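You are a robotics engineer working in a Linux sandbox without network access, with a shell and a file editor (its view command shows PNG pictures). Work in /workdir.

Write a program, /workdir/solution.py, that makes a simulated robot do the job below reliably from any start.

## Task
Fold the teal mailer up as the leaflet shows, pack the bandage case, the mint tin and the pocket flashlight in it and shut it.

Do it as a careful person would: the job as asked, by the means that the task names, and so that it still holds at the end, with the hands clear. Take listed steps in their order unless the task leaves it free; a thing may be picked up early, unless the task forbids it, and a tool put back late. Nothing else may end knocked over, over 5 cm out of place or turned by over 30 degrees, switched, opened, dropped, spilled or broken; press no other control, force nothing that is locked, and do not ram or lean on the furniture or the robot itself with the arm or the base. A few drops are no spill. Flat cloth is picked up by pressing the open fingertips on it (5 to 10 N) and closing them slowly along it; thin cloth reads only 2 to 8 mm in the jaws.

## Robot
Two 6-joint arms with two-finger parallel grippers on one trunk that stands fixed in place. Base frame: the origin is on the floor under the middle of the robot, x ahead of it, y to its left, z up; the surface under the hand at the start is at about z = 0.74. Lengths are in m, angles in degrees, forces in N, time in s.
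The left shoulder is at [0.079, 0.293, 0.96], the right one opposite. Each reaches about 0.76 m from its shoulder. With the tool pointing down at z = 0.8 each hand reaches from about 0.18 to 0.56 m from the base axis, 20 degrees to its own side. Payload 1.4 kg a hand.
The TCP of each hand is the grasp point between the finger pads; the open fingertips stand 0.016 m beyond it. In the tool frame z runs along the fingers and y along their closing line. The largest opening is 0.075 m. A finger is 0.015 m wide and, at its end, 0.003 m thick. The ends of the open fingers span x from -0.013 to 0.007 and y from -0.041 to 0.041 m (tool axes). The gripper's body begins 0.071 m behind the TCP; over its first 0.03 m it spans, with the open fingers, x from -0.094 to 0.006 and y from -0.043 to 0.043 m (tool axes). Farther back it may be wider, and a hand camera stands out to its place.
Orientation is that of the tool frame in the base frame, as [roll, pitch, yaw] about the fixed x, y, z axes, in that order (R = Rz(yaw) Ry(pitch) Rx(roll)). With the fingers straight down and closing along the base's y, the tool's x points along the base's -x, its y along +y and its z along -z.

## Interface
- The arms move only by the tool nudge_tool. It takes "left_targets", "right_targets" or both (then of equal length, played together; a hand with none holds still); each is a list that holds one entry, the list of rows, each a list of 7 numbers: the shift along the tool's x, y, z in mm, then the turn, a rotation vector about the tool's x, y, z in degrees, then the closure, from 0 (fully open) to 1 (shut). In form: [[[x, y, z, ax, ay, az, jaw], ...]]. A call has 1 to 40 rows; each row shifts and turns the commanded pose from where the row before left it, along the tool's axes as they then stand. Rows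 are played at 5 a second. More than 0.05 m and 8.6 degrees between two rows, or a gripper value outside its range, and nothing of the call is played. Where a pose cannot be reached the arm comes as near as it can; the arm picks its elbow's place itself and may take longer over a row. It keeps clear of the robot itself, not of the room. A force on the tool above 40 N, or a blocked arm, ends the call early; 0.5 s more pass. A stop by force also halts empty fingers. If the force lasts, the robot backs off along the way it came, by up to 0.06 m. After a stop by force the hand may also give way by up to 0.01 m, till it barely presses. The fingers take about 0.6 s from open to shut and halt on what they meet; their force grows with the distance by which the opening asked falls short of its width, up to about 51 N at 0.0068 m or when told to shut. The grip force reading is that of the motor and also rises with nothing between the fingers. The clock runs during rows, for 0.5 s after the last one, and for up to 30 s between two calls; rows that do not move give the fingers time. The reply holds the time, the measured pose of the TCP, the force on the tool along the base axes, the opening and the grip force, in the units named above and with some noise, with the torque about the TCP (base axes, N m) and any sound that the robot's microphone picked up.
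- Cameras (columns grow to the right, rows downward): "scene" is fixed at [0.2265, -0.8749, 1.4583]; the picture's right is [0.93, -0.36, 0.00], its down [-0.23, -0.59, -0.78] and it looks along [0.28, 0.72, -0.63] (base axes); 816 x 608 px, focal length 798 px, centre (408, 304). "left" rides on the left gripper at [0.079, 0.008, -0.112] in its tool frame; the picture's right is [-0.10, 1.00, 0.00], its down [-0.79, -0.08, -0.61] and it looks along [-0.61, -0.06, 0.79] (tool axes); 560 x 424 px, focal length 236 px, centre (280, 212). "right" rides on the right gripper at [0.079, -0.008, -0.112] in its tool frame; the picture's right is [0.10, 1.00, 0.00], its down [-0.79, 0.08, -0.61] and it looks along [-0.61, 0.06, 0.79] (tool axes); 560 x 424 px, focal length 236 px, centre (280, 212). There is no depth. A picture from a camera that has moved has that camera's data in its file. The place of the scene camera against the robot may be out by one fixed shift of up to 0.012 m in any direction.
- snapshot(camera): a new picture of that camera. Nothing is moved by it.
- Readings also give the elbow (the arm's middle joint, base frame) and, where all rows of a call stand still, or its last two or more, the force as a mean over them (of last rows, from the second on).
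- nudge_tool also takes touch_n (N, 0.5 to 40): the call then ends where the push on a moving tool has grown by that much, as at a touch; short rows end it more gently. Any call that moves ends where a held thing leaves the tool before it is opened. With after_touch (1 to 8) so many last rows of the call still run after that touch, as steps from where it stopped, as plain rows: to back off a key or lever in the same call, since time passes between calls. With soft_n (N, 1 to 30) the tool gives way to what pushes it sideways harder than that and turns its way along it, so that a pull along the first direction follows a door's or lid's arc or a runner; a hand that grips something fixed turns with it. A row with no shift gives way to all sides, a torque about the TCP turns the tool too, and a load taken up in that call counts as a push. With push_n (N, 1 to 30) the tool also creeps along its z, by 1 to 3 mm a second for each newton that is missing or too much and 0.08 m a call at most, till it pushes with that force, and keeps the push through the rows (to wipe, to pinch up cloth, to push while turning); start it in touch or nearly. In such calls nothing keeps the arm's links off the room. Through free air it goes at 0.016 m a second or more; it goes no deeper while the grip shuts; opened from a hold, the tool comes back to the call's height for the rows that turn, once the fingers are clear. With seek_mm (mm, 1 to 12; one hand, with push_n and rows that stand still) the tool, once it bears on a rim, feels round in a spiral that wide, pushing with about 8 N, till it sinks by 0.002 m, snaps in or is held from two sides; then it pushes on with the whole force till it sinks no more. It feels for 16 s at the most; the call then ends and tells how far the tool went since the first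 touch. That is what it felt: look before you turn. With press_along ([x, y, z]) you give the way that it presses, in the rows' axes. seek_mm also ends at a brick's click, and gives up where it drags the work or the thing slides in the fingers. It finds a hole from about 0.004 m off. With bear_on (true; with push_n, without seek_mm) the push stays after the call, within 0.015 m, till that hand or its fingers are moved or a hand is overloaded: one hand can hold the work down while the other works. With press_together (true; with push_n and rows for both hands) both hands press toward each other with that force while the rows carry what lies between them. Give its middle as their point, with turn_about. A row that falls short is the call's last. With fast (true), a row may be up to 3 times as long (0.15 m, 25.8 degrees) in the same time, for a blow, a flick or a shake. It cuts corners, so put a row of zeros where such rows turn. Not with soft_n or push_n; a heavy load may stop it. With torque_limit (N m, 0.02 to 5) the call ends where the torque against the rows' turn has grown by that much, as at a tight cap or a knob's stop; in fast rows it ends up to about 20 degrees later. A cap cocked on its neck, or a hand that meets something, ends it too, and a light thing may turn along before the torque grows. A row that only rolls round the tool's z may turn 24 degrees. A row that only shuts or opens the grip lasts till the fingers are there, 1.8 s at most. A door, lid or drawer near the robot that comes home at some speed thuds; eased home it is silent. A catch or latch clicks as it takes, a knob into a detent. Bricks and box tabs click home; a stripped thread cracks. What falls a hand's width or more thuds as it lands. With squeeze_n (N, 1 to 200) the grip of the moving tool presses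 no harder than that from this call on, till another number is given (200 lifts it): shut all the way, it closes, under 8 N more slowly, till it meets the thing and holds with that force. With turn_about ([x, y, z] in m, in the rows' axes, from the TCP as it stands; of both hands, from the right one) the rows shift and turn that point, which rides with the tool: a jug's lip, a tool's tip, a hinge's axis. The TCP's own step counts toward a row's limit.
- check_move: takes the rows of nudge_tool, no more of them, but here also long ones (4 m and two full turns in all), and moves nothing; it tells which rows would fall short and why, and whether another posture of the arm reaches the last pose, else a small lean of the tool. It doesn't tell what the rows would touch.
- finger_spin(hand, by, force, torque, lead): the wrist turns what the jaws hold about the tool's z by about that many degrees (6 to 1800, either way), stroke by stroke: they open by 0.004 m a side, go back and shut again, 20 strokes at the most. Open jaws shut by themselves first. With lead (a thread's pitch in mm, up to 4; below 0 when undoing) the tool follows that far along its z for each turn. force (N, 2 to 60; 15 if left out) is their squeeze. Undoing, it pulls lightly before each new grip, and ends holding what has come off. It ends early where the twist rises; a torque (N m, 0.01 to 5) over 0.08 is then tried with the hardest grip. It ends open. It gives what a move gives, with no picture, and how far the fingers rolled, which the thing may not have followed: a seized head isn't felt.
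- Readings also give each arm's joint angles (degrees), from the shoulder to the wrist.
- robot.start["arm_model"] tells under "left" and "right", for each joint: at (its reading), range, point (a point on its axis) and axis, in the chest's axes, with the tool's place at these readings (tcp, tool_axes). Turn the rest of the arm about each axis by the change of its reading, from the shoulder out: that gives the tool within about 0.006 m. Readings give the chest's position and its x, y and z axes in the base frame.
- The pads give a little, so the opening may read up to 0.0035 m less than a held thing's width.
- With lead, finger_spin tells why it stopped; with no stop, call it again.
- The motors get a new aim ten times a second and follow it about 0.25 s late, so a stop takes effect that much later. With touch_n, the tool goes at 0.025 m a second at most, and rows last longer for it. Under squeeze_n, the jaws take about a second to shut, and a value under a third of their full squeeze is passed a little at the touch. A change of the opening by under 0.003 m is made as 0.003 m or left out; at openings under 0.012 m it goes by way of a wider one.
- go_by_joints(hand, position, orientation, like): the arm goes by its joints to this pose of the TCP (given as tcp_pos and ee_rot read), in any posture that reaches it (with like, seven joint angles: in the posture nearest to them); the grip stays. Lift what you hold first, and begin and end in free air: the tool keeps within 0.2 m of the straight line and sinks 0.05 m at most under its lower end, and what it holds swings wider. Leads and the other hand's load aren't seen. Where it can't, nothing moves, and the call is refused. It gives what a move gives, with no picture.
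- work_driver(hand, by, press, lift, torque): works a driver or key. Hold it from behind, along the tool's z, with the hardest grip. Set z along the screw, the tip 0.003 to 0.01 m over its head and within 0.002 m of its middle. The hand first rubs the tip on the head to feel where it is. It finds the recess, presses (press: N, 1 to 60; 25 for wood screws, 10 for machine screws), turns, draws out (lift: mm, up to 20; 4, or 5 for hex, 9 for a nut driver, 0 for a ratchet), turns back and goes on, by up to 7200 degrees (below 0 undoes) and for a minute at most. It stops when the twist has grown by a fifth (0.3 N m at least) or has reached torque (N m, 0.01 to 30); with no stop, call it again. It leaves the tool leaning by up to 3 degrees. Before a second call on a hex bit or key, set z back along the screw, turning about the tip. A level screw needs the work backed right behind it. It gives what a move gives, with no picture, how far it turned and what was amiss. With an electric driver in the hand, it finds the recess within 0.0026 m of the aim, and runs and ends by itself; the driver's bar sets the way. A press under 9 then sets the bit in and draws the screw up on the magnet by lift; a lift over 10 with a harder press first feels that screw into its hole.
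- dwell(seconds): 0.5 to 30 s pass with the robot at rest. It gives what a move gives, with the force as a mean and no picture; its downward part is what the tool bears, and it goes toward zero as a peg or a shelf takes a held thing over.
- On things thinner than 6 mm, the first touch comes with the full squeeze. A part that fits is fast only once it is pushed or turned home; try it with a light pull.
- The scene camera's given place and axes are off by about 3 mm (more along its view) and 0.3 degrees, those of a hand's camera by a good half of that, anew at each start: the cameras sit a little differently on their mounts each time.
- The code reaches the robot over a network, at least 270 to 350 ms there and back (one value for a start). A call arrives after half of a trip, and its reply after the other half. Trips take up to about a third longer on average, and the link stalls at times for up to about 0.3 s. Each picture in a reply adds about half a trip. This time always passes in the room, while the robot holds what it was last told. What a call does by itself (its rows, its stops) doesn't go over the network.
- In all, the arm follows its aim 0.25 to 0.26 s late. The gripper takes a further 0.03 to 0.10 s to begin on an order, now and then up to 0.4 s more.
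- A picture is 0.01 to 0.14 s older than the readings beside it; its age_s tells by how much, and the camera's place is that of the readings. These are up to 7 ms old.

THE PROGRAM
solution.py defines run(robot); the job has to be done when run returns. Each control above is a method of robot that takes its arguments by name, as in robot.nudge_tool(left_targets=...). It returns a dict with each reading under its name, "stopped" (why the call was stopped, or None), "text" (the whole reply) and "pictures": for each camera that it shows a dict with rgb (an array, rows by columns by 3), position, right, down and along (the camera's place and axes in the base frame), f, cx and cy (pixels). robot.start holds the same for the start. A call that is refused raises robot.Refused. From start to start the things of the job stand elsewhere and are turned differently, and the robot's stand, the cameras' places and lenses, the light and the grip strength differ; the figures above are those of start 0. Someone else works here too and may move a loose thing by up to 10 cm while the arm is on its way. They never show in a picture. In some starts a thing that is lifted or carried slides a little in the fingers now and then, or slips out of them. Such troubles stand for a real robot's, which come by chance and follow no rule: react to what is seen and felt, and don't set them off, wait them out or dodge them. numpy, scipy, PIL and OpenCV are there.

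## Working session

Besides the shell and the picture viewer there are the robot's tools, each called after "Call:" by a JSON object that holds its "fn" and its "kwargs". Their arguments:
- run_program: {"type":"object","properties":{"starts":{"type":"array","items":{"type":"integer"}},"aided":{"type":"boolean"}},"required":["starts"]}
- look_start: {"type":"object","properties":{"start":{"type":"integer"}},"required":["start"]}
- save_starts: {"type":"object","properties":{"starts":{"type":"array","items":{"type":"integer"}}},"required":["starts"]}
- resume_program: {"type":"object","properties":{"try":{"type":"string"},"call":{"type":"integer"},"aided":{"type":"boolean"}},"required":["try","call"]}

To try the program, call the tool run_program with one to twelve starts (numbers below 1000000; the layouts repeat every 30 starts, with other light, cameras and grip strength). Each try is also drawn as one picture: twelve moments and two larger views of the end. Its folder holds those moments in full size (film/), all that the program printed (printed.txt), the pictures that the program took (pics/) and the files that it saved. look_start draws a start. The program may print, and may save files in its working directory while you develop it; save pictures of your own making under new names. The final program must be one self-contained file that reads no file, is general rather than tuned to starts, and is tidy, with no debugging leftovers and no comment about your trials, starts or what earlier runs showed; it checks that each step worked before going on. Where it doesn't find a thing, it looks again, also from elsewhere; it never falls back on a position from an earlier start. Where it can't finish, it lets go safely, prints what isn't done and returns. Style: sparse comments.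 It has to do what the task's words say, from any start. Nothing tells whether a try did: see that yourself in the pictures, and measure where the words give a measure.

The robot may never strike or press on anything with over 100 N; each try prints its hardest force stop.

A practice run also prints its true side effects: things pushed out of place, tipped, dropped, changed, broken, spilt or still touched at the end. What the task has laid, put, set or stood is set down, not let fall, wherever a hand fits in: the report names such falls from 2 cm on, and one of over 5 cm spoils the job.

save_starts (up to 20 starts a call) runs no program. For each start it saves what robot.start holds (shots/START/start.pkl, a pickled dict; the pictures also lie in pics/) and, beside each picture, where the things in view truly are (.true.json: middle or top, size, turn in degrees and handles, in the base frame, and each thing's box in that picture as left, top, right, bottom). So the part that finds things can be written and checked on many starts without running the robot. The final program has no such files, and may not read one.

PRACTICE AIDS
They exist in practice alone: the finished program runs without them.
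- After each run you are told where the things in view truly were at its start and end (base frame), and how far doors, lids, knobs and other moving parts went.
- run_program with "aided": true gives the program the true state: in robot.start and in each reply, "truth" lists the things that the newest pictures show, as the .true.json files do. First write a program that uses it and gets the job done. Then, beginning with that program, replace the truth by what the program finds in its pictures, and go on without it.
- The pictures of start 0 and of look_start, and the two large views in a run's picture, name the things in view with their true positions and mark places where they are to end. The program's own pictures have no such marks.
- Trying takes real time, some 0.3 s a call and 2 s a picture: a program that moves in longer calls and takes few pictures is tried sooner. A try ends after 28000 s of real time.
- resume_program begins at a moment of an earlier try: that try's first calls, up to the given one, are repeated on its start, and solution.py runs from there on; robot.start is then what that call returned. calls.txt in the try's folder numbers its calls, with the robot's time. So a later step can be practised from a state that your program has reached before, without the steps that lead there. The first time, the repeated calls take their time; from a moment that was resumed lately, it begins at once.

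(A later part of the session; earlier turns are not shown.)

Call:
{"fn": "run_program", "kwargs": {"starts": [62,63,65,69,76,79], "aided": true}}

```text
start 62: the program ran to its end; ended at 931 s after 560 calls; force stops 0; side effects: none; picture: runs/098_start62/film.png
truly, at the start (base frame, m): teal mailer middle [0.509, 0.031, 0.741], turned 46.0 degrees; bandage case middle [0.391, 0.438, 0.748], turned 139.0 degrees; teal mailer inside top [0.506, 0.033, 0.743], turned 46.0 degrees; mint tin middle [0.57, 0.286, 0.748], turned -32.0 degrees; pocket flashlight middle [0.401, -0.323, 0.748], turned -91.0 degrees; teal mailer left inner wall middle [0.36, -0.125, 0.741], turned to 0.0 degrees (shut 90.0, open 0.0); teal mailer left wall top middle [0.386, -0.098, 0.741], turned to 0.0 degrees (shut 90.0, open 0.0); teal mailer left outer wall middle [0.413, -0.07, 0.741], turned to 0.0 degrees (shut 90.0, open 0.0); teal mailer left back ear middle [0.352, 0.005, 0.741], turned to 0.0 degrees (shut 90.0, open 0.0); teal mailer tuck flap middle [0.304, 0.227, 0.741], turned to -0.0 degrees (shut 90.0, open 0.0); teal mailer lid middle [0.37, 0.164, 0.741], turned to -0.0 degrees (shut 90.0, open 0.0); teal mailer left lid wing middle [0.288, 0.078, 0.741], turned to 0.0 degrees (shut 90.0, open 0.0); teal mailer right lid wing middle [0.452, 0.25, 0.741], turned to 0.0 degrees (shut 90.0, open 0.0); teal mailer left front ear middle [0.49, -0.128, 0.741], turned to -0.0 degrees (shut 90.0, open 0.0); teal mailer back wall middle [0.439, 0.098, 0.741], turned to -0.0 degrees (shut 90.0, open 0.0); teal mailer right back ear middle [0.528, 0.189, 0.741], turned to 0.0 degrees (shut 90.0, open 0.0)
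truly, at the end (base frame, m): teal mailer right wall top middle [0.404, -0.102, 0.813], turned to 88.4 degrees (shut 90.0, open 0.0); teal mailer left wall top middle [0.457, 0.091, 0.813], turned to 85.2 degrees (shut 90.0, open 0.0); teal mailer right outer wall middle [0.403, -0.105, 0.777], turned to 89.6 degrees (shut 90.0, open 0.0); teal mailer right lid wing middle [0.407, -0.095, 0.784], turned to 89.2 degrees (shut 90.0, open 0.0); teal mailer right inner wall middle [0.405, -0.098, 0.778], turned to 91.0 degrees (shut 90.0, open 0.0); teal mailer left outer wall middle [0.458, 0.094, 0.777], turned to 89.6 degrees (shut 90.0, open 0.0); teal mailer left lid wing middle [0.456, 0.083, 0.784], turned to 89.2 degrees (shut 90.0, open 0.0); teal mailer left inner wall middle [0.456, 0.088, 0.778], turned to 94.2 degrees (shut 90.0, open 0.0); teal mailer front wall middle [0.371, 0.011, 0.777], turned to 89.3 degrees (shut 90.0, open 0.0); teal mailer tuck flap middle [0.374, 0.01, 0.776], turned to 88.5 degrees (shut 90.0, open 0.0); teal mailer lid middle [0.431, -0.006, 0.81], turned to 91.2 degrees (shut 90.0, open 0.0); teal mailer back wall middle [0.489, -0.022, 0.777], turned to 91.0 degrees (shut 90.0, open 0.0); leaflet middle [0.748, -0.375, 0.873], turned -98.0 degrees
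truly, parts that move: teal mailer left inner wall turns from 90 (shut) to 0 (open) degrees: 0 at the start, 0 to 138.9 on the way, 94.2 at the end; teal mailer left wall top turns from 90 (shut) to 0 (open) degrees: 0 at the start, -0.6 to 86.8 on the way, 85.2 at the end; teal mailer left outer wall turns from 90 (shut) to 0 (open) degrees: 0 at the start, 0 to 90.4 on the way, 89.6 at the end; teal mailer left back ear turns from 90 (shut) to 0 (open) degrees: 0 at the start, 0 to 172 on the way, 89.6 at the end; teal mailer tuck flap turns from 90 (shut) to 0 (open) degrees: -0 at the start, -0 to 127.1 on the way, 88.5 at the end; teal mailer lid turns from 90 (shut) to 0 (open) degrees: -0 at the start, -2.1 to 91.2 on the way, 91.2 at the end; teal mailer left lid wing turns from 90 (shut) to 0 (open) degrees: 0 at the start, -3.3 to 172 on the way, 89.2 at the end; teal mailer right lid wing turns from 90 (shut) to 0 (open) degrees: 0 at the start, -0.1 to 172 on the way, 89.2 at the end

start 63: the program ran to its end; ended at 714 s after 396 calls; force stops 1, the hardest at 40 N; side effects: none; picture: runs/098_start63/film.png
truly, at the start (base frame, m): teal mailer middle [0.431, -0.043, 0.741], turned -103.0 degrees; bandage case middle [0.736, 0.201, 0.748], turned 137.0 degrees; teal mailer inside top [0.435, -0.043, 0.743], turned -103.0 degrees; mint tin middle [0.416, 0.267, 0.748], turned 153.0 degrees; pocket flashlight middle [0.615, -0.283, 0.748], turned -153.0 degrees; teal mailer right front ear middle [0.309, -0.145, 0.741], turned to -0.0 degrees (shut 90.0, open 0.0); teal mailer left front ear middle [0.367, 0.104, 0.741], turned to -0.0 degrees (shut 90.0, open 0.0); teal mailer right outer wall middle [0.4, -0.178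, 0.741], turned to 0.0 degrees (shut 90.0, open 0.0); teal mailer front wall middle [0.337, -0.02, 0.741], turned to 0.0 degrees (shut 90.0, open 0.0); teal mailer right wall top middle [0.391, -0.216, 0.741], turned to 0.0 degrees (shut 90.0, open 0.0); teal mailer left wall top middle [0.472, 0.131, 0.741], turned to 0.0 degrees (shut 90.0, open 0.0); teal mailer left inner wall middle [0.481, 0.168, 0.741], turned to 0.0 degrees (shut 90.0, open 0.0); teal mailer left outer wall middle [0.463, 0.093, 0.741], turned to 0.0 degrees (shut 90.0, open 0.0); teal mailer right inner wall middle [0.382, -0.253, 0.741], turned to 0.0 degrees (shut 90.0, open 0.0); teal mailer right back ear middle [0.495, -0.189, 0.741], turned to 0.0 degrees (shut 90.0, open 0.0); teal mailer back wall middle [0.526, -0.065, 0.741], turned to -0.0 degrees (shut 90.0, open 0.0)
truly, at the end (base frame, m): teal mailer middle [0.431, 0.002, 0.781], turned -86.0 degrees; bandage case middle [0.61, 0.25, 0.748], turned 133.0 degrees; mint tin middle [0.463, 0.325, 0.748], turned -176.0 degrees; pocket flashlight middle [0.615, -0.283, 0.748], turned -153.0 degrees; teal mailer left inner wall middle [0.431, 0.213, 0.798], turned to 33.2 degrees (shut 90.0, open 0.0); teal mailer right front ear middle [0.431, -0.099, 0.836], turned to 88.0 degrees (shut 90.0, open 0.0); teal mailer right wall top middle [0.456, -0.17, 0.799], turned to 40.3 degrees (shut 90.0, open 0.0); teal mailer left wall top middle [0.42, 0.18, 0.782], turned to 1.6 degrees (shut 90.0, open 0.0); teal mailer left front ear middle [0.419, 0.103, 0.837], turned to 87.8 degrees (shut 90.0, open 0.0); teal mailer right inner wall middle [0.472, -0.145, 0.819], turned to 79.3 degrees (shut 90.0, open 0.0); teal mailer right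 outer wall middle [0.446, -0.135, 0.789], turned to 16.6 degrees (shut 90.0, open 0.0); teal mailer left outer wall middle [0.422, 0.141, 0.782], turned to 0.1 degrees (shut 90.0, open 0.0); teal mailer front wall middle [0.402, 0.0, 0.851], turned to 80.5 degrees (shut 90.0, open 0.0); teal mailer left back ear middle [0.505, 0.113, 0.77], turned to 78.1 degrees (shut 90.0, open 0.0); teal mailer right back ear middle [0.517, -0.091, 0.77], turned to 91.8 degrees (shut 90.0, open 0.0); teal mailer left lid wing middle [0.601, 0.132, 0.742], turned to -0.9 degrees (shut 90.0, open 0.0)
truly, parts that move: teal mailer right front ear turns from 90 (shut) to 0 (open) degrees: -0 at the start, -76.1 to 163.2 on the way, 88 at the end; teal mailer left front ear turns from 90 (shut) to 0 (open) degrees: -0 at the start, -76.1 to 163.5 on the way, 87.8 at the end; teal mailer right outer wall turns from 90 (shut) to 0 (open) degrees: 0 at the start, 0 to 90.9 on the way, 16.6 at the end; teal mailer front wall turns from 90 (shut) to 0 (open) degrees: 0 at the start, 0 to 161.1 on the way, 80.5 at the end; teal mailer right wall top turns from 90 (shut) to 0 (open) degrees: 0 at the start, -0.6 to 72 on the way, 40.3 at the end; teal mailer left wall top turns from 90 (shut) to 0 (open) degrees: 0 at the start, 0 to 14 on the way, 1.6 at the end; teal mailer left inner wall turns from 90 (shut) to 0 (open) degrees: 0 at the start, 0 to 70.9 on the way, 33.2 at the end; teal mailer left outer wall turns from 90 (shut) to 0 (open) degrees: 0 at the start, -0.1 to 1.4 on the way, 0.1 at the end

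start 65: the program ran to its end; ended at 875 s after 490 calls; force stops 0; side effects: none; picture: runs/098_start65/film.png
truly, at the start (base frame, m): teal mailer middle [0.352, 0.007, 0.741], turned -99.0 degrees; bandage case middle [0.259, 0.272, 0.748], turned 116.0 degrees; teal mailer inside top [0.356, 0.006, 0.743], turned -99.0 degrees; mint tin middle [0.608, 0.246, 0.748], turned -155.0 degrees; pocket flashlight middle [0.355, -0.313, 0.748], turned 157.0 degrees; teal mailer right outer wall middle [0.33, -0.13, 0.741], turned to 0.0 degrees (shut 90.0, open 0.0); teal mailer right wall top middle [0.324, -0.169, 0.741], turned to 0.0 degrees (shut 90.0, open 0.0); teal mailer right front ear middle [0.237, -0.104, 0.741], turned to -0.0 degrees (shut 90.0, open 0.0); teal mailer right back ear middle [0.426, -0.134, 0.741], turned to 0.0 degrees (shut 90.0, open 0.0); teal mailer right inner wall middle [0.317, -0.206, 0.741], turned to 0.0 degrees (shut 90.0, open 0.0); teal mailer front wall middle [0.257, 0.022, 0.741], turned to 0.0 degrees (shut 90.0, open 0.0); teal mailer back wall middle [0.448, -0.009, 0.741], turned to -0.0 degrees (shut 90.0, open 0.0); teal mailer left front ear middle [0.278, 0.148, 0.741], turned to -0.0 degrees (shut 90.0, open 0.0); teal mailer left outer wall middle [0.374, 0.144, 0.741], turned to 0.0 degrees (shut 90.0, open 0.0); teal mailer left wall top middle [0.381, 0.182, 0.741], turned to 0.0 degrees (shut 90.0, open 0.0); teal mailer left inner wall middle [0.387, 0.22, 0.741], turned to 0.0 degrees (shut 90.0, open 0.0)
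truly, at the end (base frame, m): teal mailer right wall top middle [0.392, -0.098, 0.813], turned to 89.1 degrees (shut 90.0, open 0.0); teal mailer left wall top middle [0.435, 0.098, 0.813], turned to 89.5 degrees (shut 90.0, open 0.0); teal mailer right outer wall middle [0.391, -0.101, 0.777], turned to 89.6 degrees (shut 90.0, open 0.0); teal mailer right lid wing middle [0.394, -0.09, 0.784], turned to 89.9 degrees (shut 90.0, open 0.0); teal mailer right inner wall middle [0.392, -0.094, 0.778], turned to 90.3 degrees (shut 90.0, open 0.0); teal mailer left outer wall middle [0.436, 0.101, 0.777], turned to 89.6 degrees (shut 90.0, open 0.0); teal mailer left lid wing middle [0.435, 0.09, 0.784], turned to 89.2 degrees (shut 90.0, open 0.0); teal mailer left inner wall middle [0.434, 0.094, 0.778], turned to 89.9 degrees (shut 90.0, open 0.0); teal mailer front wall middle [0.353, 0.013, 0.777], turned to 89.3 degrees (shut 90.0, open 0.0); teal mailer tuck flap middle [0.356, 0.013, 0.776], turned to 88.5 degrees (shut 90.0, open 0.0); teal mailer lid middle [0.414, 0.0, 0.81], turned to 91.2 degrees (shut 90.0, open 0.0); leaflet middle [0.637, -0.388, 0.873], turned -82.0 degrees
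truly, parts that move: teal mailer right outer wall turns from 90 (shut) to 0 (open) degrees: 0 at the start, 0 to 90.4 on the way, 89.6 at the end; teal mailer right wall top turns from 90 (shut) to 0 (open) degrees: 0 at the start, -0.7 to 90.9 on the way, 89.1 at the end; teal mailer right front ear turns from 90 (shut) to 0 (open) degrees: -0 at the start, -77.2 to 166.1 on the way, 89.5 at the end; teal mailer right back ear turns from 90 (shut) to 0 (open) degrees: 0 at the start, 0 to 172 on the way, 89.5 at the end; teal mailer right inner wall turns from 90 (shut) to 0 (open) degrees: 0 at the start, 0 to 138.7 on the way, 90.3 at the end; teal mailer front wall turns from 90 (shut) to 0 (open) degrees: 0 at the start, 0 to 161.3 on the way, 89.3 at the end; teal mailer back wall turns from 90 (shut) to 0 (open) degrees: -0 at the start, -0.1 to 92.1 on the way, 91 at the end; teal mailer left front ear turns from 90 (shut) to 0 (open) degrees: -0 at the start, -77.2 to 166.3 on the way, 89.5 at the end

start 69: the program ran to its end; ended at 806 s after 453 calls; force stops 1, the hardest at 40 N; side effects: none; picture: runs/098_start69/film.png
truly, at the start (base frame, m): teal mailer middle [0.353, 0.018, 0.741], turned -116.0 degrees; bandage case middle [0.576, 0.198, 0.748], turned -120.0 degrees; teal mailer inside top [0.357, 0.017, 0.743], turned -116.0 degrees; mint tin middle [0.409, 0.326, 0.748], turned -120.0 degrees; pocket flashlight middle [0.458, -0.388, 0.748], turned 163.0 degrees; teal mailer right outer wall middle [0.292, -0.106, 0.741], turned to 0.0 degrees (shut 90.0, open 0.0); teal mailer right wall top middle [0.275, -0.141, 0.741], turned to 0.0 degrees (shut 90.0, open 0.0); teal mailer right back ear middle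 [0.383, -0.138, 0.741], turned to 0.0 degrees (shut 90.0, open 0.0); teal mailer right inner wall middle [0.258, -0.176, 0.741], turned to 0.0 degrees (shut 90.0, open 0.0); teal mailer right front ear middle [0.211, -0.054, 0.741], turned to -0.0 degrees (shut 90.0, open 0.0); teal mailer back wall middle [0.44, -0.025, 0.741], turned to -0.0 degrees (shut 90.0, open 0.0); teal mailer right lid wing middle [0.474, -0.173, 0.741], turned to 0.0 degrees (shut 90.0, open 0.0); teal mailer front wall middle [0.266, 0.061, 0.741], turned to 0.0 degrees (shut 90.0, open 0.0); teal mailer lid middle [0.526, -0.067, 0.741], turned to -0.0 degrees (shut 90.0, open 0.0); teal mailer left back ear middle [0.495, 0.091, 0.741], turned to 0.0 degrees (shut 90.0, open 0.0); teal mailer left outer wall middle [0.415, 0.143, 0.741], turned to 0.0 degrees (shut 90.0, open 0.0)
truly, at the end (base frame, m): teal mailer middle [0.415, 0.004, 0.741], turned -87.0 degrees; bandage case middle [0.522, 0.43, 0.748], turned -163.0 degrees; teal mailer inside top [0.419, 0.004, 0.743], turned -87.0 degrees; mint tin middle [0.463, 0.331, 0.748], turned -176.0 degrees; pocket flashlight middle [0.458, -0.388, 0.748], turned 163.0 degrees; teal mailer left wall top middle [0.406, 0.16, 0.792], turned to 40.6 degrees (shut 90.0, open 0.0); teal mailer left inner wall middle [0.408, 0.128, 0.809], turned to 75.7 degrees (shut 90.0, open 0.0); teal mailer right wall top middle [0.421, -0.096, 0.813], turned to 88.5 degrees (shut 90.0, open 0.0); teal mailer left lid wing middle [0.478, 0.127, 0.872], turned to -1.4 degrees (shut 90.0, open 0.0); teal mailer right front ear middle [0.386, -0.098, 0.777], turned to 89.5 degrees (shut 90.0, open 0.0); teal mailer right lid wing middle [0.492, -0.11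, 0.872], turned to -1.4 degrees (shut 90.0, open 0.0); teal mailer right outer wall middle [0.421, -0.099, 0.777], turned to 89.6 degrees (shut 90.0, open 0.0); teal mailer left outer wall middle [0.407, 0.134, 0.765], turned to 41.9 degrees (shut 90.0, open 0.0); teal mailer left front ear middle [0.374, 0.103, 0.777], turned to 87.2 degrees (shut 90.0, open 0.0); teal mailer right inner wall middle [0.42, -0.092, 0.778], turned to 90.9 degrees (shut 90.0, open 0.0); teal mailer right back ear middle [0.456, -0.094, 0.777], turned to 89.5 degrees (shut 90.0, open 0.0)
truly, parts that move: teal mailer right outer wall turns from 90 (shut) to 0 (open) degrees: 0 at the start, 0 to 91.5 on the way, 89.6 at the end; teal mailer right wall top turns from 90 (shut) to 0 (open) degrees: 0 at the start, 0 to 89.9 on the way, 88.5 at the end; teal mailer right back ear turns from 90 (shut) to 0 (open) degrees: 0 at the start, 0 to 172 on the way, 89.5 at the end; teal mailer right inner wall turns from 90 (shut) to 0 (open) degrees: 0 at the start, 0 to 134.3 on the way, 90.9 at the end; teal mailer right front ear turns from 90 (shut) to 0 (open) degrees: -0 at the start, -64.8 to 160.7 on the way, 89.5 at the end; teal mailer back wall turns from 90 (shut) to 0 (open) degrees: -0 at the start, -0 to 92.2 on the way, 86.8 at the end; teal mailer right lid wing turns from 90 (shut) to 0 (open) degrees: 0 at the start, -1.4 to 0.1 on the way, -1.4 at the end; teal mailer front wall turns from 90 (shut) to 0 (open) degrees: 0 at the start, 0 to 158.3 on the way, 87.8 at the end

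start 76: the program ran to its end; ended at 261 s after 134 calls; force stops 0; side effects: none; picture: runs/098_start76/film.png
truly, at the start (base frame, m): teal mailer middle [0.285, 0.002, 0.741], turned -113.0 degrees; bandage case middle [0.529, 0.183, 0.748], turned -178.0 degrees; teal mailer inside top [0.289, 0.001, 0.743], turned -113.0 degrees; mint tin middle [0.514, 0.372, 0.748], turned 134.0 degrees; pocket flashlight middle [0.351, -0.283, 0.748], turned -65.0 degrees; teal mailer left inner wall middle [0.371, 0.201, 0.741], turned to 0.0 degrees (shut 90.0, open 0.0); teal mailer right back ear middle [0.323, -0.153, 0.741], turned to 0.0 degrees (shut 90.0, open 0.0); teal mailer left wall top middle [0.356, 0.166, 0.741], turned to 0.0 degrees (shut 90.0, open 0.0); teal mailer right outer wall middle [0.23, -0.125, 0.741], turned to 0.0 degrees (shut 90.0, open 0.0); teal mailer left outer wall middle [0.34, 0.13, 0.741], turned to 0.0 degrees (shut 90.0, open 0.0); teal mailer back wall middle [0.374, -0.036, 0.741], turned to -0.0 degrees (shut 90.0, open 0.0); teal mailer right wall top middle [0.215, -0.161, 0.741], turned to 0.0 degrees (shut 90.0, open 0.0); teal mailer left front ear middle [0.248, 0.157, 0.741], turned to -0.0 degrees (shut 90.0, open 0.0); teal mailer right lid wing middle [0.415, -0.183, 0.741], turned to 0.0 degrees (shut 90.0, open 0.0); teal mailer right inner wall middle [0.2, -0.196, 0.741], turned to 0.0 degrees (shut 90.0, open 0.0); teal mailer lid middle [0.462, -0.074, 0.741], turned to -0.0 degrees (shut 90.0, open 0.0)
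truly, at the end (base frame, m): teal mailer middle [0.439, 0.051, 0.742], turned -98.0 degrees; bandage case middle [0.428, 0.429, 0.748], turned -160.0 degrees; teal mailer inside top [0.443, 0.05, 0.743], turned -98.0 degrees; mint tin middle [0.514, 0.372, 0.748], turned 134.0 degrees; pocket flashlight middle [0.351, -0.283, 0.748], turned -65.0 degrees; teal mailer left front ear middle [0.378, 0.183, 0.775], turned to -38.3 degrees (shut 90.0, open 0.0); teal mailer right front ear middle [0.342, -0.058, 0.775], turned to -38.2 degrees (shut 90.0, open 0.0); teal mailer right inner wall middle [0.408, -0.163, 0.742], turned to -0.0 degrees (shut 90.0, open 0.0); teal mailer right wall top middle [0.413, -0.125, 0.742], turned to 0.1 degrees (shut 90.0, open 0.0); teal mailer left inner wall middle [0.471, 0.265, 0.742], turned to -0.0 degrees (shut 90.0, open 0.0); teal mailer left wall top middle [0.465, 0.227, 0.742], turned to 0.1 degrees (shut 90.0, open 0.0); teal mailer right outer wall middle [0.419, -0.087, 0.742], turned to 0.0 degrees (shut 90.0, open 0.0); teal mailer left outer wall middle [0.46, 0.188, 0.742], turned to 0.0 degrees (shut 90.0, open 0.0); teal mailer front wall middle [0.377, 0.06, 0.777], turned to 86.9 degrees (shut 90.0, open 0.0); teal mailer right back ear middle [0.515, -0.089, 0.742], turned to 0.0 degrees (shut 90.0, open 0.0); teal mailer left back ear middle [0.553, 0.163, 0.742], turned to 0.0 degrees (shut 90.0, open 0.0)
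truly, parts that move: teal mailer left inner wall turns from 90 (shut) to 0 (open) degrees: 0 at the start, 0 to 0 on the way, -0 at the end; teal mailer right back ear turns from 90 (shut) to 0 (open) degrees: 0 at the start, 0 to 0 on the way, 0 at the end; teal mailer left wall top turns from 90 (shut) to 0 (open) degrees: 0 at the start, 0 to 0.1 on the way, 0.1 at the end; teal mailer right outer wall turns from 90 (shut) to 0 (open) degrees: 0 at the start, 0 to 0.2 on the way, 0 at the end; teal mailer left outer wall turns from 90 (shut) to 0 (open) degrees: 0 at the start, 0 to 0 on the way, 0 at the end; teal mailer back wall turns from 90 (shut) to 0 (open) degrees: -0 at the start, -0.1 to -0 on the way, 0 at the end; teal mailer right wall top turns from 90 (shut) to 0 (open) degrees: 0 at the start, 0 to 0.1 on the way, 0.1 at the end; teal mailer left front ear turns from 90 (shut) to 0 (open) degrees: -0 at the start, -76.8 to -0 on the way, -38.3 at the end

start 79: the program ran to its end; ended at 1064 s after 578 calls; force stops 0; side effects: none; picture: runs/098_start79/film.png
truly, at the start (base frame, m): teal mailer middle [0.457, -0.034, 0.741], turned 174.0 degrees; bandage case middle [0.385, 0.316, 0.748], turned -177.0 degrees; teal mailer inside top [0.456, -0.038, 0.743], turned 174.0 degrees; mint tin middle [0.431, 0.176, 0.748], turned -14.0 degrees; pocket flashlight middle [0.385, -0.413, 0.748], turned 63.0 degrees; teal mailer right back ear middle [0.319, -0.115, 0.741], turned to 0.0 degrees (shut 90.0, open 0.0); teal mailer right lid wing middle [0.317, -0.213, 0.741], turned to 0.0 degrees (shut 90.0, open 0.0); teal mailer right outer wall middle [0.319, -0.019, 0.741], turned to -0.0 degrees (shut 90.0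, open 0.0); teal mailer right wall top middle [0.28, -0.014, 0.741], turned to -0.0 degrees (shut 90.0, open 0.0); teal mailer right inner wall middle [0.242, -0.01, 0.741], turned to -0.0 degrees (shut 90.0, open 0.0); teal mailer back wall middle [0.446, -0.131, 0.741], turned to -0.0 degrees (shut 90.0, open 0.0); teal mailer lid middle [0.435, -0.225, 0.741], turned to -0.0 degrees (shut 90.0, open 0.0); teal mailer right front ear middle [0.341, 0.075, 0.741], turned to -0.0 degrees (shut 90.0, open 0.0); teal mailer tuck flap middle [0.425, -0.317, 0.741], turned to -0.0 degrees (shut 90.0, open 0.0); teal mailer front wall middle [0.467, 0.062, 0.741], turned to 0.0 degrees (shut 90.0, open 0.0); teal mailer left lid wing middle [0.553, -0.239, 0.741], turned to 0.0 degrees (shut 90.0, open 0.0)
truly, at the end (base frame, m): teal mailer middle [0.38, -0.046, 0.741], turned -104.0 degrees; bandage case middle [0.396, -0.021, 0.751], turned 167.0 degrees; teal mailer inside top [0.384, -0.047, 0.743], turned -104.0 degrees; mint tin middle [0.408, 0.024, 0.751], turned -13.0 degrees; pocket flashlight middle [0.379, -0.058, 0.751], turned -13.0 degrees; teal mailer right lid wing middle [0.415, -0.176, 0.873], turned to 0.1 degrees (shut 90.0, open 0.0); teal mailer right wall top middle [0.357, -0.143, 0.813], turned to 75.5 degrees (shut 90.0, open 0.0); teal mailer left inner wall middle [0.421, 0.12, 0.793], turned to 75.6 degrees (shut 90.0, open 0.0); teal mailer right outer wall middle [0.356, -0.146, 0.777], turned to 89.8 degrees (shut 90.0, open 0.0); teal mailer left front ear middle [0.37, 0.06, 0.776], turned to 89.7 degrees (shut 90.0, open 0.0); teal mailer right inner wall middle [0.357, -0.14, 0.779], turned to 104.3 degrees (shut 90.0, open 0.0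); teal mailer left wall top middle [0.422, 0.125, 0.757], turned to 15.9 degrees (shut 90.0, open 0.0); teal mailer left lid wing middle [0.439, 0.033, 0.874], turned to 94.1 degrees (shut 90.0, open 0.0); teal mailer left outer wall middle [0.413, 0.089, 0.749], turned to 11.6 degrees (shut 90.0, open 0.0); teal mailer left back ear middle [0.439, 0.046, 0.776], turned to 83.2 degrees (shut 90.0, open 0.0); teal mailer tuck flap middle [0.446, -0.062, 0.964], turned to 0.2 degrees (shut 90.0, open 0.0)
truly, parts that move: teal mailer right back ear turns from 90 (shut) to 0 (open) degrees: 0 at the start, 0 to 172 on the way, 89.6 at the end; teal mailer right lid wing turns from 90 (shut) to 0 (open) degrees: 0 at the start, 0 to 0.1 on the way, 0.1 at the end; teal mailer right outer wall turns from 90 (shut) to 0 (open) degrees: -0 at the start, -0 to 90.8 on the way, 89.8 at the end; teal mailer right wall top turns from 90 (shut) to 0 (open) degrees: -0 at the start, -0.6 to 90.5 on the way, 75.5 at the end; teal mailer right inner wall turns from 90 (shut) to 0 (open) degrees: -0 at the start, -0 to 137.2 on the way, 104.3 at the end; teal mailer back wall turns from 90 (shut) to 0 (open) degrees: -0 at the start, -0 to 92 on the way, 88.6 at the end; teal mailer lid turns from 90 (shut) to 0 (open) degrees: -0 at the start, -5.8 to 10.4 on the way, -0.4 at the end; teal mailer right front ear turns from 90 (shut) to 0 (open) degrees: -0 at the start, -72.1 to 163.4 on the way, 89.6 at the end
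```

```bash
cd /workdir; tmp/sum 6
```

```text
#### 098_start62
== close the sides 303
  STOP 351 row 2 (right hand): the held thing left the tool; the commanded 
  TROUBLE the card is stuck | T+17,-6,+0
  STOP 391 row 3 (left hand): the held thing left the tool; the commanded p
== shut the lid 537
  CK 560 END 929s
#### 098_start63
== clear the place 15
  TROUBLE missed the bandage case | T+7,+3,+0
== shift the blank 114
  STOP 118 row 7 (left hand): the force on the tool passed its limit at 40 
  TROUBLE stopped in row 7 (left hand): the force on the too | T+7,+2,-0
  again: CK 124 shift the blank 224s
== close the sides 251
  STOP 307 row 3 (right hand): the held thing left the tool; the commanded 
  STOP 312 row 3 (right hand): the held thing left the tool; the commanded 
  STOP 321 row 3 (right hand): the held thing left the tool; the commanded 
  TROUBLE the tabs did not click | T+14,+5,+3
  again: CK 354 rolled 636s
  TROUBLE the side is not rolled in | T+9,+1,+2
  again: CK 383 rolled 686s
  TROUBLE the side is not rolled in | T-2,+1,-0
  TROUBLE the right side would not close | T-3,+1,+7 t1
  CK 396 GAVE UP 712s
  could not fold the left outer | T-46,-23,+5 t40
#### 098_start65
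== close the sides 217
  STOP 272 row 2 (right hand): the held thing left the tool; the commanded 
  TROUBLE the card is stuck | T-4,+3,+2
== shut the lid 469
  CK 490 END 873s
#### 098_start69
== fold the front wall 76
  STOP 87 row 13 (right hand): the force on the tool passed its limit at 4
  TROUBLE stopped in row 13 (right hand): the force on the t | T+8,+1,-0 FW=27
  again: CK 93 fold the front 155s
== close the sides 310
  STOP 355 row 2 (right hand): the held thing left the tool; the commanded 
  STOP 361 row 3 (right hand): the held thing left the tool; the commanded 
  TROUBLE the card is stuck | T+7,+4,+0
  TROUBLE the tabs did not click | T+9,+1,-1
  TROUBLE the card is stuck | T+10,-0,-1
  TROUBLE the left side would not close | T+10,+0,-1
  CK 453 GAVE UP 804s
  could not fold the left outer | T+6,-10,+1
#### 098_start76
== fold the front wall 59
  EXTRA 83 right hand out of reach, approached as far as the arm can row 14 (row 14: the arm would meet the other arm; short by 0.024 m and 0.0 degrees)
  TROUBLE a pose is out of reach | T+15,-7,-1 FW=87 LFE=-39 RFE=-39
  EXTRA 84 right hand out of reach, approached as far as the arm can row 7 (row 7: the arm would meet the other arm; short by 0.021 m and 1.0 degrees)
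  EXTRA 95 right hand out of reach, approached as far as the arm can row 14 (row 14: the arm would meet the other arm; short by 0.003 m and 0.0 degrees)
  EXTRA 97 right hand out of reach, approached as far as the arm can row 1 (row 1: the arm would meet the other arm; short by 0.011 m and 1.0 degrees)
  EXTRA 99 right hand out of reach, approached as far as the arm can row 13 (row 13: the arm would meet the other arm; short by 0.013 m and 0.0 degrees)
  EXTRA 100 right hand out of reach, approached as far as the arm can row 1 (row 1: the arm would meet the other arm; short by 0.022 m and 1.0 degrees)
  TROUBLE a pose is out of reach | T+15,-8,-1
  EXTRA 101 right hand out of reach, approached as far as the arm can row 7 (row 7: the arm would meet the other arm; short by 0.022 m and 1.0 degrees)
  EXTRA 114 right hand out of reach, approached as far as the arm can row 14 (row 14: the arm would meet the other arm; short by 0.024 m and 0.0 degrees
  TROUBLE a pose is out of reach | T+15,-8,-1
  EXTRA 115 right hand out of reach, approached as far as the arm can row 7 (row 7: the arm would meet the other arm; short by 0.023 m and 1.0 degrees)
  EXTRA 127 right hand out of reach, approached as far as the arm can row 1 (row 1: the arm would meet the other arm; short by 0.015 m and 1.0 degrees)
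  EXTRA 128 right hand out of reach, approached as far as the arm can row 1 (row 1: the arm would meet the other arm; short by 0.017 m and 1.0 degrees)
  TROUBLE a pose is out of reach | T+16,-7,-1
  EXTRA 129 right hand out of reach, approached as far as the arm can row 7 (row 7: the arm would meet the other arm; short by 0.022 m and 1.0 degrees)
  CK 134 GAVE UP 260s
  could not fold the front | T+17,-7,-1
#### 098_start79
== close the sides 236
  STOP 294 row 1 (right hand): the held thing left the tool; the commanded 
  STOP 306 row 3 (right hand): the held thing left the tool; the commanded 
  TROUBLE the card is stuck | T-8,+6,+1
  STOP 350 row 2 (left hand): the held thing left the tool; the commanded p
  TROUBLE the tabs did not click | T-6,+0,-2
  TROUBLE the card is stuck | T-2,-8,-3
  TROUBLE the left side would not close | T-2,-4,-2
== fold the left wing 468
  STOP 494 row 9 (right hand): the arm was blocked; the commanded pose is n
  TROUBLE stopped in row 9 (right hand): the arm was blocked | T-2,+94,+5 t9 LLW=112 L=-6 RIW=102 RWT=78
  again: CK 500 fold the left wing 915s
== fold the right wing 532
  TROUBLE the box has moved | T-9,+3,+1
  again: CK 552 fold the right wing 1012s
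  TROUBLE missed the side wall | T-10,+0,+1
  again: CK 565 fold the right wing 1038s
  TROUBLE missed the side wall | T-10,-3,+1
  CK 578 GAVE UP 1062s
  could not fold the right wing | T-10,-3,+1
```

View /workdir/runs/098_start62/film.png

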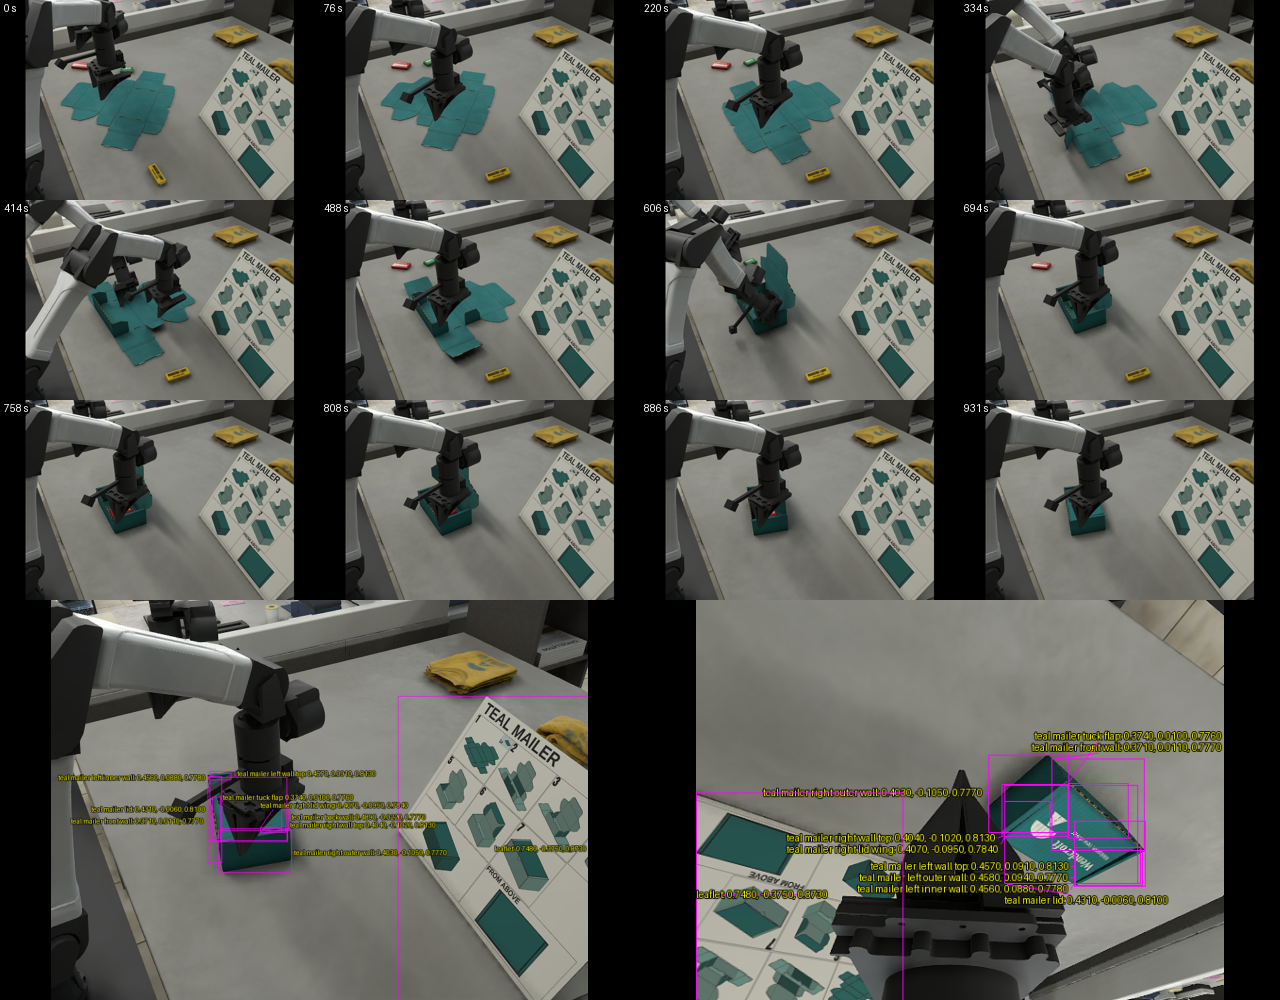

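```bash
cd /workdir && for n in 62 63; do echo "######## $n"; tmp/lg '/== curl the left/,/== pack the mint/!d' 098_start$n | cut -c1-130; done
```

```text
######## 62
== curl the left side 271 cpu30
CK 271 fold the left inner 433s
look 275 glance 0.1% (397,4,-87)  | T+11,-6,-2
  push (-6,0) | T+11,-6,-2
  lift (-4,74) | T+11,-6,-2 LIW=62 LWT=11
look 283 glance 0.1% (397,4,-87) li=27 | T+11,-6,-2 LIW=28 LWT=-1
look 288 achieve 0.2% (397,4,-87)  | T+11,-6,-2
== curl the right side 288 cpu31
CK 288 fold the right inner 461s
look 292 glance 0.2% (397,4,-87)  | T+11,-6,-2
  push (4,1) | T+11,-6,-2
  lift (-3,72) | T+11,-5,-2 RIW=62 RWT=11
look 298 glance 0.2% (397,6,-87) ri=26 | T+11,-7,-2 RIW=28 RWT=-1
look 303 achieve 0.2% (397,6,-87)  | T+11,-7,-2
== close the sides 303 cpu32
CK 303 fold the left outer 488s
look 306 glance 0.3% (397,5,-87)  | T+11,-6,-2
  pinch (4,-1,4) 2.2 | T+11,-6,-2 LBE=98
  swung (5,1,4) | T+11,-6,-1 BW=50 LBE=76
look 313 glance 0.1% (397,6,-87) back=50 lbe=76 | T+11,-7,-1
  pinch (-1,1,1) 2.2 | T+11,-7,-1
  swung (1,2,1) | T+11,-7,-1 BW=92
look 322 glance 0.3% (397,6,-87) front=90 back=92 | T+11,-7,-1
  pinch (-1,-1,1) 2.2 | T+11,-7,-2
CK 329 raised 531s
look 332 glance 0.2% (403,17,-90) back=84 | T+12,-8,-1 BW=85
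  follow (189,19,39) (-1,-1,-2) 17.7 | T+10,-6,-2 RFE=85 RIW=46 ROW=13 RWT=8
  follow (168,17,70) (-1,1,1) 36.9 | T+9,-5,-3 ROW=38
  follow (129,16,96) (2,2,0) 56.4 | T+8,-4,-3 RIW=39 ROW=67
  follow (86,16,99) (-3,2,6) 62.6 | T+8,-4,-4 RFE=91 RIW=42 ROW=90
  follow (56,19,101) (1,-1,-0) 62.9 | T+8,-4,-3 RFE=96 RIW=58 RWT=12
  follow (48,2,51) (1,16,15) 57.0 | T+7,-3,-4 LBE=79 RFE=90 RIW=113
  follow (47,2,51) (2,16,14) 57.3 | T+7,-3,-4
  follow (51,9,54) (-2,9,12) 57.3 | T+10,-5,-2 RWT=10
  follow (61,9,36) (2,9,6) 41.2 | T+10,-5,-2 RBE=92 RIW=134
  follow (65,12,35) (-1,6,7) 40.9 | T+10,-5,-2
  follow (62,10,35) (2,8,7) 40.9 | T+10,-5,-2
  follow (79,16,29) (5,2,1) 32.5 | T+12,-6,-1 RIW=138 RWT=15
  in (2,-5,1) 32.5 | T+12,-6,-1
CK 346 rolled 558s
  pinched 14 (100,-37,86) 10.9 (-4,-0,22) | T+13,-6,+0 BW=91 LBE=76 RIW=121 RWT=56
  pinched 19 (101,-38,85) 9.0 (-4,-1,27) | T+13,-6,+0 RIW=118 RWT=62
STOP 351 row 2 (right hand): the held thing left the tool; the commanded 
  gap 9.5 9.3 | T+15,-5,+0 RIW=112 RWT=68
EXTRA 353 heard click, click
  press 9.3 (-4,-0,26) | T+15,-5,+0 RIW=100 RWT=80
  open (100,-38,78) 14.3 (-4,1,27) | T+15,-6,+0
  ear (-32,16,-35) | T+16,-6,+0 BW=86 LBE=146 RIW=89 RWT=91
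CK 357 right 581s
  searched 0.0747 0.081 (417,12,-97)
look 360 glance 7.5% (403,17,-90) front=87 back=89 lbe=94 rbe=90 ro=90 rt=90 ri=90 | T+16,-6,+0
  follow (-175,56,64) (-13,-38,-27) 17.7 | T+17,-6,-1 t1 LBE=94 LIW=34 LOW=19 LWT=4
  follow (-173,41,50) (-15,-23,-13) 17.4 | T+17,-6,+0 LOW=15
  follow (-173,38,47) (-15,-20,-10) 17.4 | T+17,-6,+0
TROUBLE the card is stuck | T+17,-6,+0
ADRIFT left (-16,8,-10)
  scan left outer 42.0 0 3.1799393
  scan left inner 68.0 35 1.9927444
  searched 0.191 0.00942 (412,17,-90)
look 368 glance 0.9% (412,17,-90) back=85 li=33 | T+11,-8,-1 LIW=28
look 371 glance 0.4% (412,17,-90)  | T+11,-7,-1 LOW=3 LWT=-0
  follow (-185,20,41) (-2,-2,-2) 17.7 | T+11,-8,-1 t1 LIW=41 LOW=18 LWT=6
  follow (-165,19,70) (-1,-1,2) 36.6 | T+11,-8,-1 t1 LIW=36 LOW=42
  follow (-127,14,93) (-3,4,3) 55.8 | T+11,-7,-1 LOW=70
  follow (-84,17,101) (1,1,4) 62.6 | T+11,-7,-1 LIW=41 LOW=90
  follow (-58,23,102) (1,-5,-1) 62.6 | T+11,-7,-1 LIW=57 LWT=12
  follow (-46,-6,46) (-3,24,19) 59.8 | T+11,-7,-1 LIW=115 LOW=88
  follow (-50,5,51) (1,13,14) 57.0 | T+11,-8,-1
  follow (-49,9,53) (0,9,12) 57.0 | T+11,-8,-1 LWT=8
  follow (-61,17,37) (-2,1,5) 42.2 | T+11,-8,-1 LBE=89 LIW=133
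  follow (-77,18,30) (-7,-0,1) 30.7 | T+11,-8,-1 LIW=139 LOW=90 LWT=15
  follow (-78,18,30) (-6,-0,1) 30.4 | T+11,-8,-1
  in (-0,6,1) 30.4 | T+11,-8,-1
CK 383 rolled 628s
  pinched 14 (-97,-37,83) 9.0 (-4,1,21) | T+11,-8,-1 LIW=120 LWT=59
  gap 9.5 8.7 | T+11,-8,-1 LIW=112 LWT=68
  press 8.7 (-4,0,27) | T+12,-8,-1
  open (-96,-42,77) 14.9 (-3,-1,28) | T+12,-8,-1 LIW=103 LWT=71
STOP 391 row 3 (left hand): the held thing left the tool; the commanded p
  gap 9.9 9.6 | T+13,-8,-1 LIW=107
EXTRA 393 heard click, click
  press 9.6 (-2,-3,25) | T+12,-8,-2 LIW=99 LWT=81
  open (-96,-41,74) 13.9 (-2,-4,26) | T+12,-8,-2
ADRIFT right (-8,-8,-22)
look 400 achieve 0.7% (413,23,-91) back=89 lbe=90 lo=90 lt=90 li=90 | T+11,-8,-2 LIW=93 LWT=87
== pack the mint tin 400 cpu36
######## 63
== curl the left side 217 cpu25
CK 217 fold the left inner 392s
look 221 glance 0.9% (390,-2,-89)  | T+7,+2,-1
  push (-6,1) | T+7,+1,+0
  lift (-16,82) | T+7,+1,+0 LIW=71 LWT=14
look 229 glance 0.9% (390,-3,-89) li=35 | T+7,+2,+0 LIW=34 LWT=2
look 234 achieve 0.9% (390,-3,-89)  | T+7,+2,-1
== curl the right side 234 cpu27
CK 234 fold the right inner 421s
look 238 glance 1.0% (390,-3,-89)  | T+7,+2,-1
  push (-2,2) | T+7,+2,+0
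  lift (-2,71) | T+7,+3,+0 RIW=59 RWT=11
look 246 glance 1.1% (390,-2,-89) ri=25 | T+7,+2,+0 RIW=27 RWT=-1
look 251 achieve 0.9% (390,-2,-89)  | T+7,+2,+0
== close the sides 251 cpu28
CK 251 fold the left outer 451s
look 254 glance 0.7% (390,-3,-89)  | T+7,+3,+0
  pinch (-1,1,-0) 2.2 | T+7,+1,+0 LBE=98
  swung (2,0,-2) | T+8,+1,+0 BW=49 LBE=75
look 262 glance 0.5% (391,-5,-89) back=49 lbe=77 | T+7,+3,-0
  pinch (-1,2,1) 2.2 | T+7,+3,-0
  swung (0,-1,-0) | T+8,+3,-0 BW=92
look 271 glance 1.0% (391,-4,-89) back=92 | T+8,+2,-0
  pinch (-0,-0,1) 2.2 | T+8,+2,-0
CK 278 raised 497s
look 281 glance 1.1% (405,16,-90) back=84 | T+7,+1,+0 BW=85
  follow (189,19,38) (-1,-1,-1) 18.0 | T+6,+3,+0 RFE=83 RIW=46 ROW=13 RWT=8
  follow (167,17,71) (0,1,-0) 37.2 | T+5,+4,-1 LBE=78 RIW=41 ROW=39
  follow (129,15,94) (3,3,2) 55.9 | T+4,+4,-1 RFE=86 RIW=38 ROW=67 RWT=6
  follow (86,16,98) (-3,2,7) 62.9 | T+4,+4,-1 t1 RFE=94 RIW=41 ROW=91
  follow (54,21,102) (3,-3,-1) 62.9 | T+4,+4,-1 RBE=98 RFE=97 RIW=57 RWT=13
  follow (46,4,52) (3,14,14) 57.1 | T+4,+5,-1 RBE=94 RFE=90 RIW=110
  follow (45,5,53) (4,13,12) 57.4 | T+4,+5,-1
  follow (49,13,56) (-1,5,10) 57.4 | T+7,+3,+0 RWT=10
  follow (60,11,36) (4,7,6) 42.7 | T+7,+3,+0 RIW=132
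  follow (65,13,33) (-1,5,9) 43.0 | T+7,+3,+0 RBE=90 RIW=135
  follow (61,10,33) (3,8,9) 42.5 | T+7,+4,+0
  follow (79,15,28) (5,3,2) 31.2 | T+8,+3,+1 LLW=-3 RWT=18
  in (3,-5,2) 31.2 | T+8,+3,+1
CK 295 rolled 526s
  pinched 14 (99,-37,84) 8.9 (-3,-2,21) | T+11,+2,+2 LBE=75 RIW=120 RWT=60
  gap 9.5 9.6 | T+11,+2,+3 RIW=113 RWT=67
  press 9.6 (-2,-3,27) | T+11,+2,+3
  open (100,-41,77) 13.7 (-2,0,28) | T+11,+2,+3 RIW=106 RWT=70
  gap 9.9 10.8 | T+11,+2,+3 RIW=109
  press 10.8 (-2,-0,26) | T+11,+2,+3
  open (100,-41,76) 13.7 (-1,2,27) | T+11,+2,+3
STOP 307 row 3 (right hand): the held thing left the tool; the commanded 
  gap 9.1 8.6 | T+12,+4,+2
  press 8.6 (-4,-1,26) | T+12,+4,+2
  open (99,-39,76) 15.1 (-3,-1,28) | T+12,+3,+3 RIW=102
STOP 312 row 3 (right hand): the held thing left the tool; the commanded 
  gap 10.4 8.6 | T+13,+4,+3 RIW=112
  press 8.6 (-2,-1,25) | T+13,+4,+3
  open (98,-39,77) 15.1 (-1,0,27) | T+13,+4,+3 RIW=102
  gap 0 9.1 | T+13,+4,+3 RIW=110
  press 9.1 (-1,-1,26) | T+13,+4,+3
  open (98,-39,76) 13.9 (-0,-0,28) | T+13,+4,+3
STOP 321 row 3 (right hand): the held thing left the tool; the commanded 
  gap 9.5 8.6 | T+14,+5,+2
  press 8.6 (1,0,26) | T+14,+5,+2
  open (99,-38,77) 13.7 (-0,-0,28) | T+14,+4,+3
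  gap 0 9.1 | T+14,+5,+3
  press 9.1 (0,-0,25) | T+14,+5,+2
  open (98,-38,77) 13.9 (0,1,27) | T+14,+5,+3
TROUBLE the tabs did not click | T+14,+5,+3
  searched 0.0188 0.0392 (414,23,-93)
look 333 glance 1.9% (405,16,-90) ro=50 rt=9 ri=69 | T+14,+2,+2 t1 FW=84 RIW=75 RWT=39
  searched 0.0145 0.443 (533,81,-118)
look 336 glance 1.5% (405,16,-90)  | T+14,+1,+2 t1
  follow (134,16,80) (-1,2,1) 17.8 | T+15,+4,+3 RFE=87 ROW=55 RWT=41
  follow (117,22,93) (-1,-4,-4) 36.5 | T+18,+8,+3 RIW=72
  follow (100,24,99) (-4,-6,-3) 55.9 | T+18,+12,+3 LBE=78
  follow (71,5,83) (0,13,17) 62.9 | T+6,+11,-1 LBE=80 ROW=68 RWT=39
  follow (69,10,90) (2,8,10) 63.1 | T+9,+9,-0 t1 ROW=74
  follow (69,22,99) (2,-4,1) 63.1 | T+11,+7,+2 ROW=81
  follow (56,19,102) (1,-1,-1) 63.1 | T+8,+9,-0 ROW=89
  follow (46,3,55) (3,15,11) 56.6 | T+4,+10,-2 BW=77 RBE=96 RFE=90 RIW=99 RWT=19
  follow (46,3,55) (3,15,11) 56.6 | T+4,+10,-2 RIW=97 RWT=23
  follow (51,13,55) (-2,5,10) 56.9 | T+6,+9,-1 RBE=88 RIW=91 RWT=30
  follow (59,5,31) (5,13,11) 46.6 | T+3,+8,-2 RIW=103 RWT=39
  follow (64,8,30) (0,10,12) 43.4 | T+3,+7,-2 RIW=107
  follow (64,8,30) (-0,10,12) 43.2 | T+3,+7,-2
  follow (74,8,27) (11,10,3) 42.0 | T+4,+8,-2
  follow (78,11,27) (6,7,4) 41.8 | T+5,+6,-1
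  follow (80,13,26) (5,5,5) 41.0 | T+6,+4,-0
  in (5,-5,5) 41.0 | T+6,+4,-0
CK 354 rolled 636s
  pinched 14 (94,-39,86) 33.6 (-3,-2,20) | T+9,+1,+2 BW=79 LBE=76 RIW=110 RWT=46
  pinched 19 (96,-39,84) 30.2 (-3,-2,25) | T+9,+1,+2 RWT=52
  pinched 24 (100,-42,78) 26.4 (-2,-2,27) | T+9,+1,+2 RIW=107 RWT=56
TROUBLE the side is not rolled in | T+9,+1,+2
  scan right outer 42.0 30 1.3782578
  searched 0.0159 0.0994 (418,28,-100)
look 363 glance 1.6% (406,16,-90) back=79 rt=6 | T+4,+1,+1 RIW=73 RWT=38
  searched 0.0152 0.461 (529,80,-125)
look 366 glance 1.5% (406,16,-90) rt=11 | T+4,+1,+1
  follow (128,19,81) (3,-1,1) 18.0 | T+5,+3,+1 RBE=83 RIW=76 ROW=39 RWT=42
  follow (117,22,89) (-2,-4,-0) 36.5 | T+7,+6,+1 LBE=79 RBE=80 ROW=33
  follow (92,19,96) (3,-1,-0) 55.7 | T+9,+10,+1 t1 RBE=90 RIW=90 ROW=25 RWT=47
  follow (69,9,92) (2,9,8) 62.9 | T+9,+9,+1 t1 RFE=92 RIW=104 ROW=21
  follow (68,15,96) (3,3,4) 62.9 | T+7,+7,+1 RBE=93
  follow (58,23,104) (-1,-5,-3) 62.9 | T+6,+7,+1 RIW=94 ROW=26
  follow (48,-5,44) (1,23,21) 59.8 | T-2,+4,-1 RBE=97 RFE=98 RIW=117 RWT=54
  follow (36,5,56) (13,13,9) 59.8 | T-4,+1,-2 BW=72 RBE=105 ROW=30
  follow (47,16,57) (2,2,9) 59.8 | T-4,+1,-2 RBE=99
  follow (69,11,30) (-5,7,12) 41.5 | T-5,+1,-2 RBE=94 RFE=94 RIW=120
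  follow (59,4,30) (5,14,11) 41.8 | T-5,+1,-2 RFE=97
  follow (64,8,29) (-0,10,13) 41.5 | T-5,+1,-2
  follow (69,6,23) (16,12,7) 26.9 | T-5,+1,-2 RBE=111 ROW=32
  follow (82,11,21) (2,7,9) 20.6 | T-5,+0,-2 RBE=100
  follow (82,12,21) (2,6,9) 20.6 | T-5,+0,-2
  in (6,-2,9) 20.6 | T-5,+0,-2
CK 383 rolled 686s
  pinched 14 (101,-38,87) 2.6 (-6,-2,25) | T-2,+1,-0 RBE=92 RIW=114 ROW=13 RWT=51
TROUBLE the side is not rolled in | T-2,+1,-0
  scan right outer 42.0 20 3.1309433
  searched 0.153 0.0879 (405,13,-96)
look 390 glance 8.8% (405,13,-96) back=84 ro=20 rt=7 | T-3,+1,+7 t1 BW=66 RIW=80 RWT=40
TROUBLE the right side would not close | T-3,+1,+7 t1
ADRIFT left (-15,5,-9)
  searched 0.224 0.114 (477,25,-91)
look 396 achieve 11.4% (477,25,-91)  | T-46,-23,+5 t40 FW=80 RFE=88 ROW=17
CK 396 GAVE UP 712s
could not fold the left outer | T-46,-23,+5 t40
```

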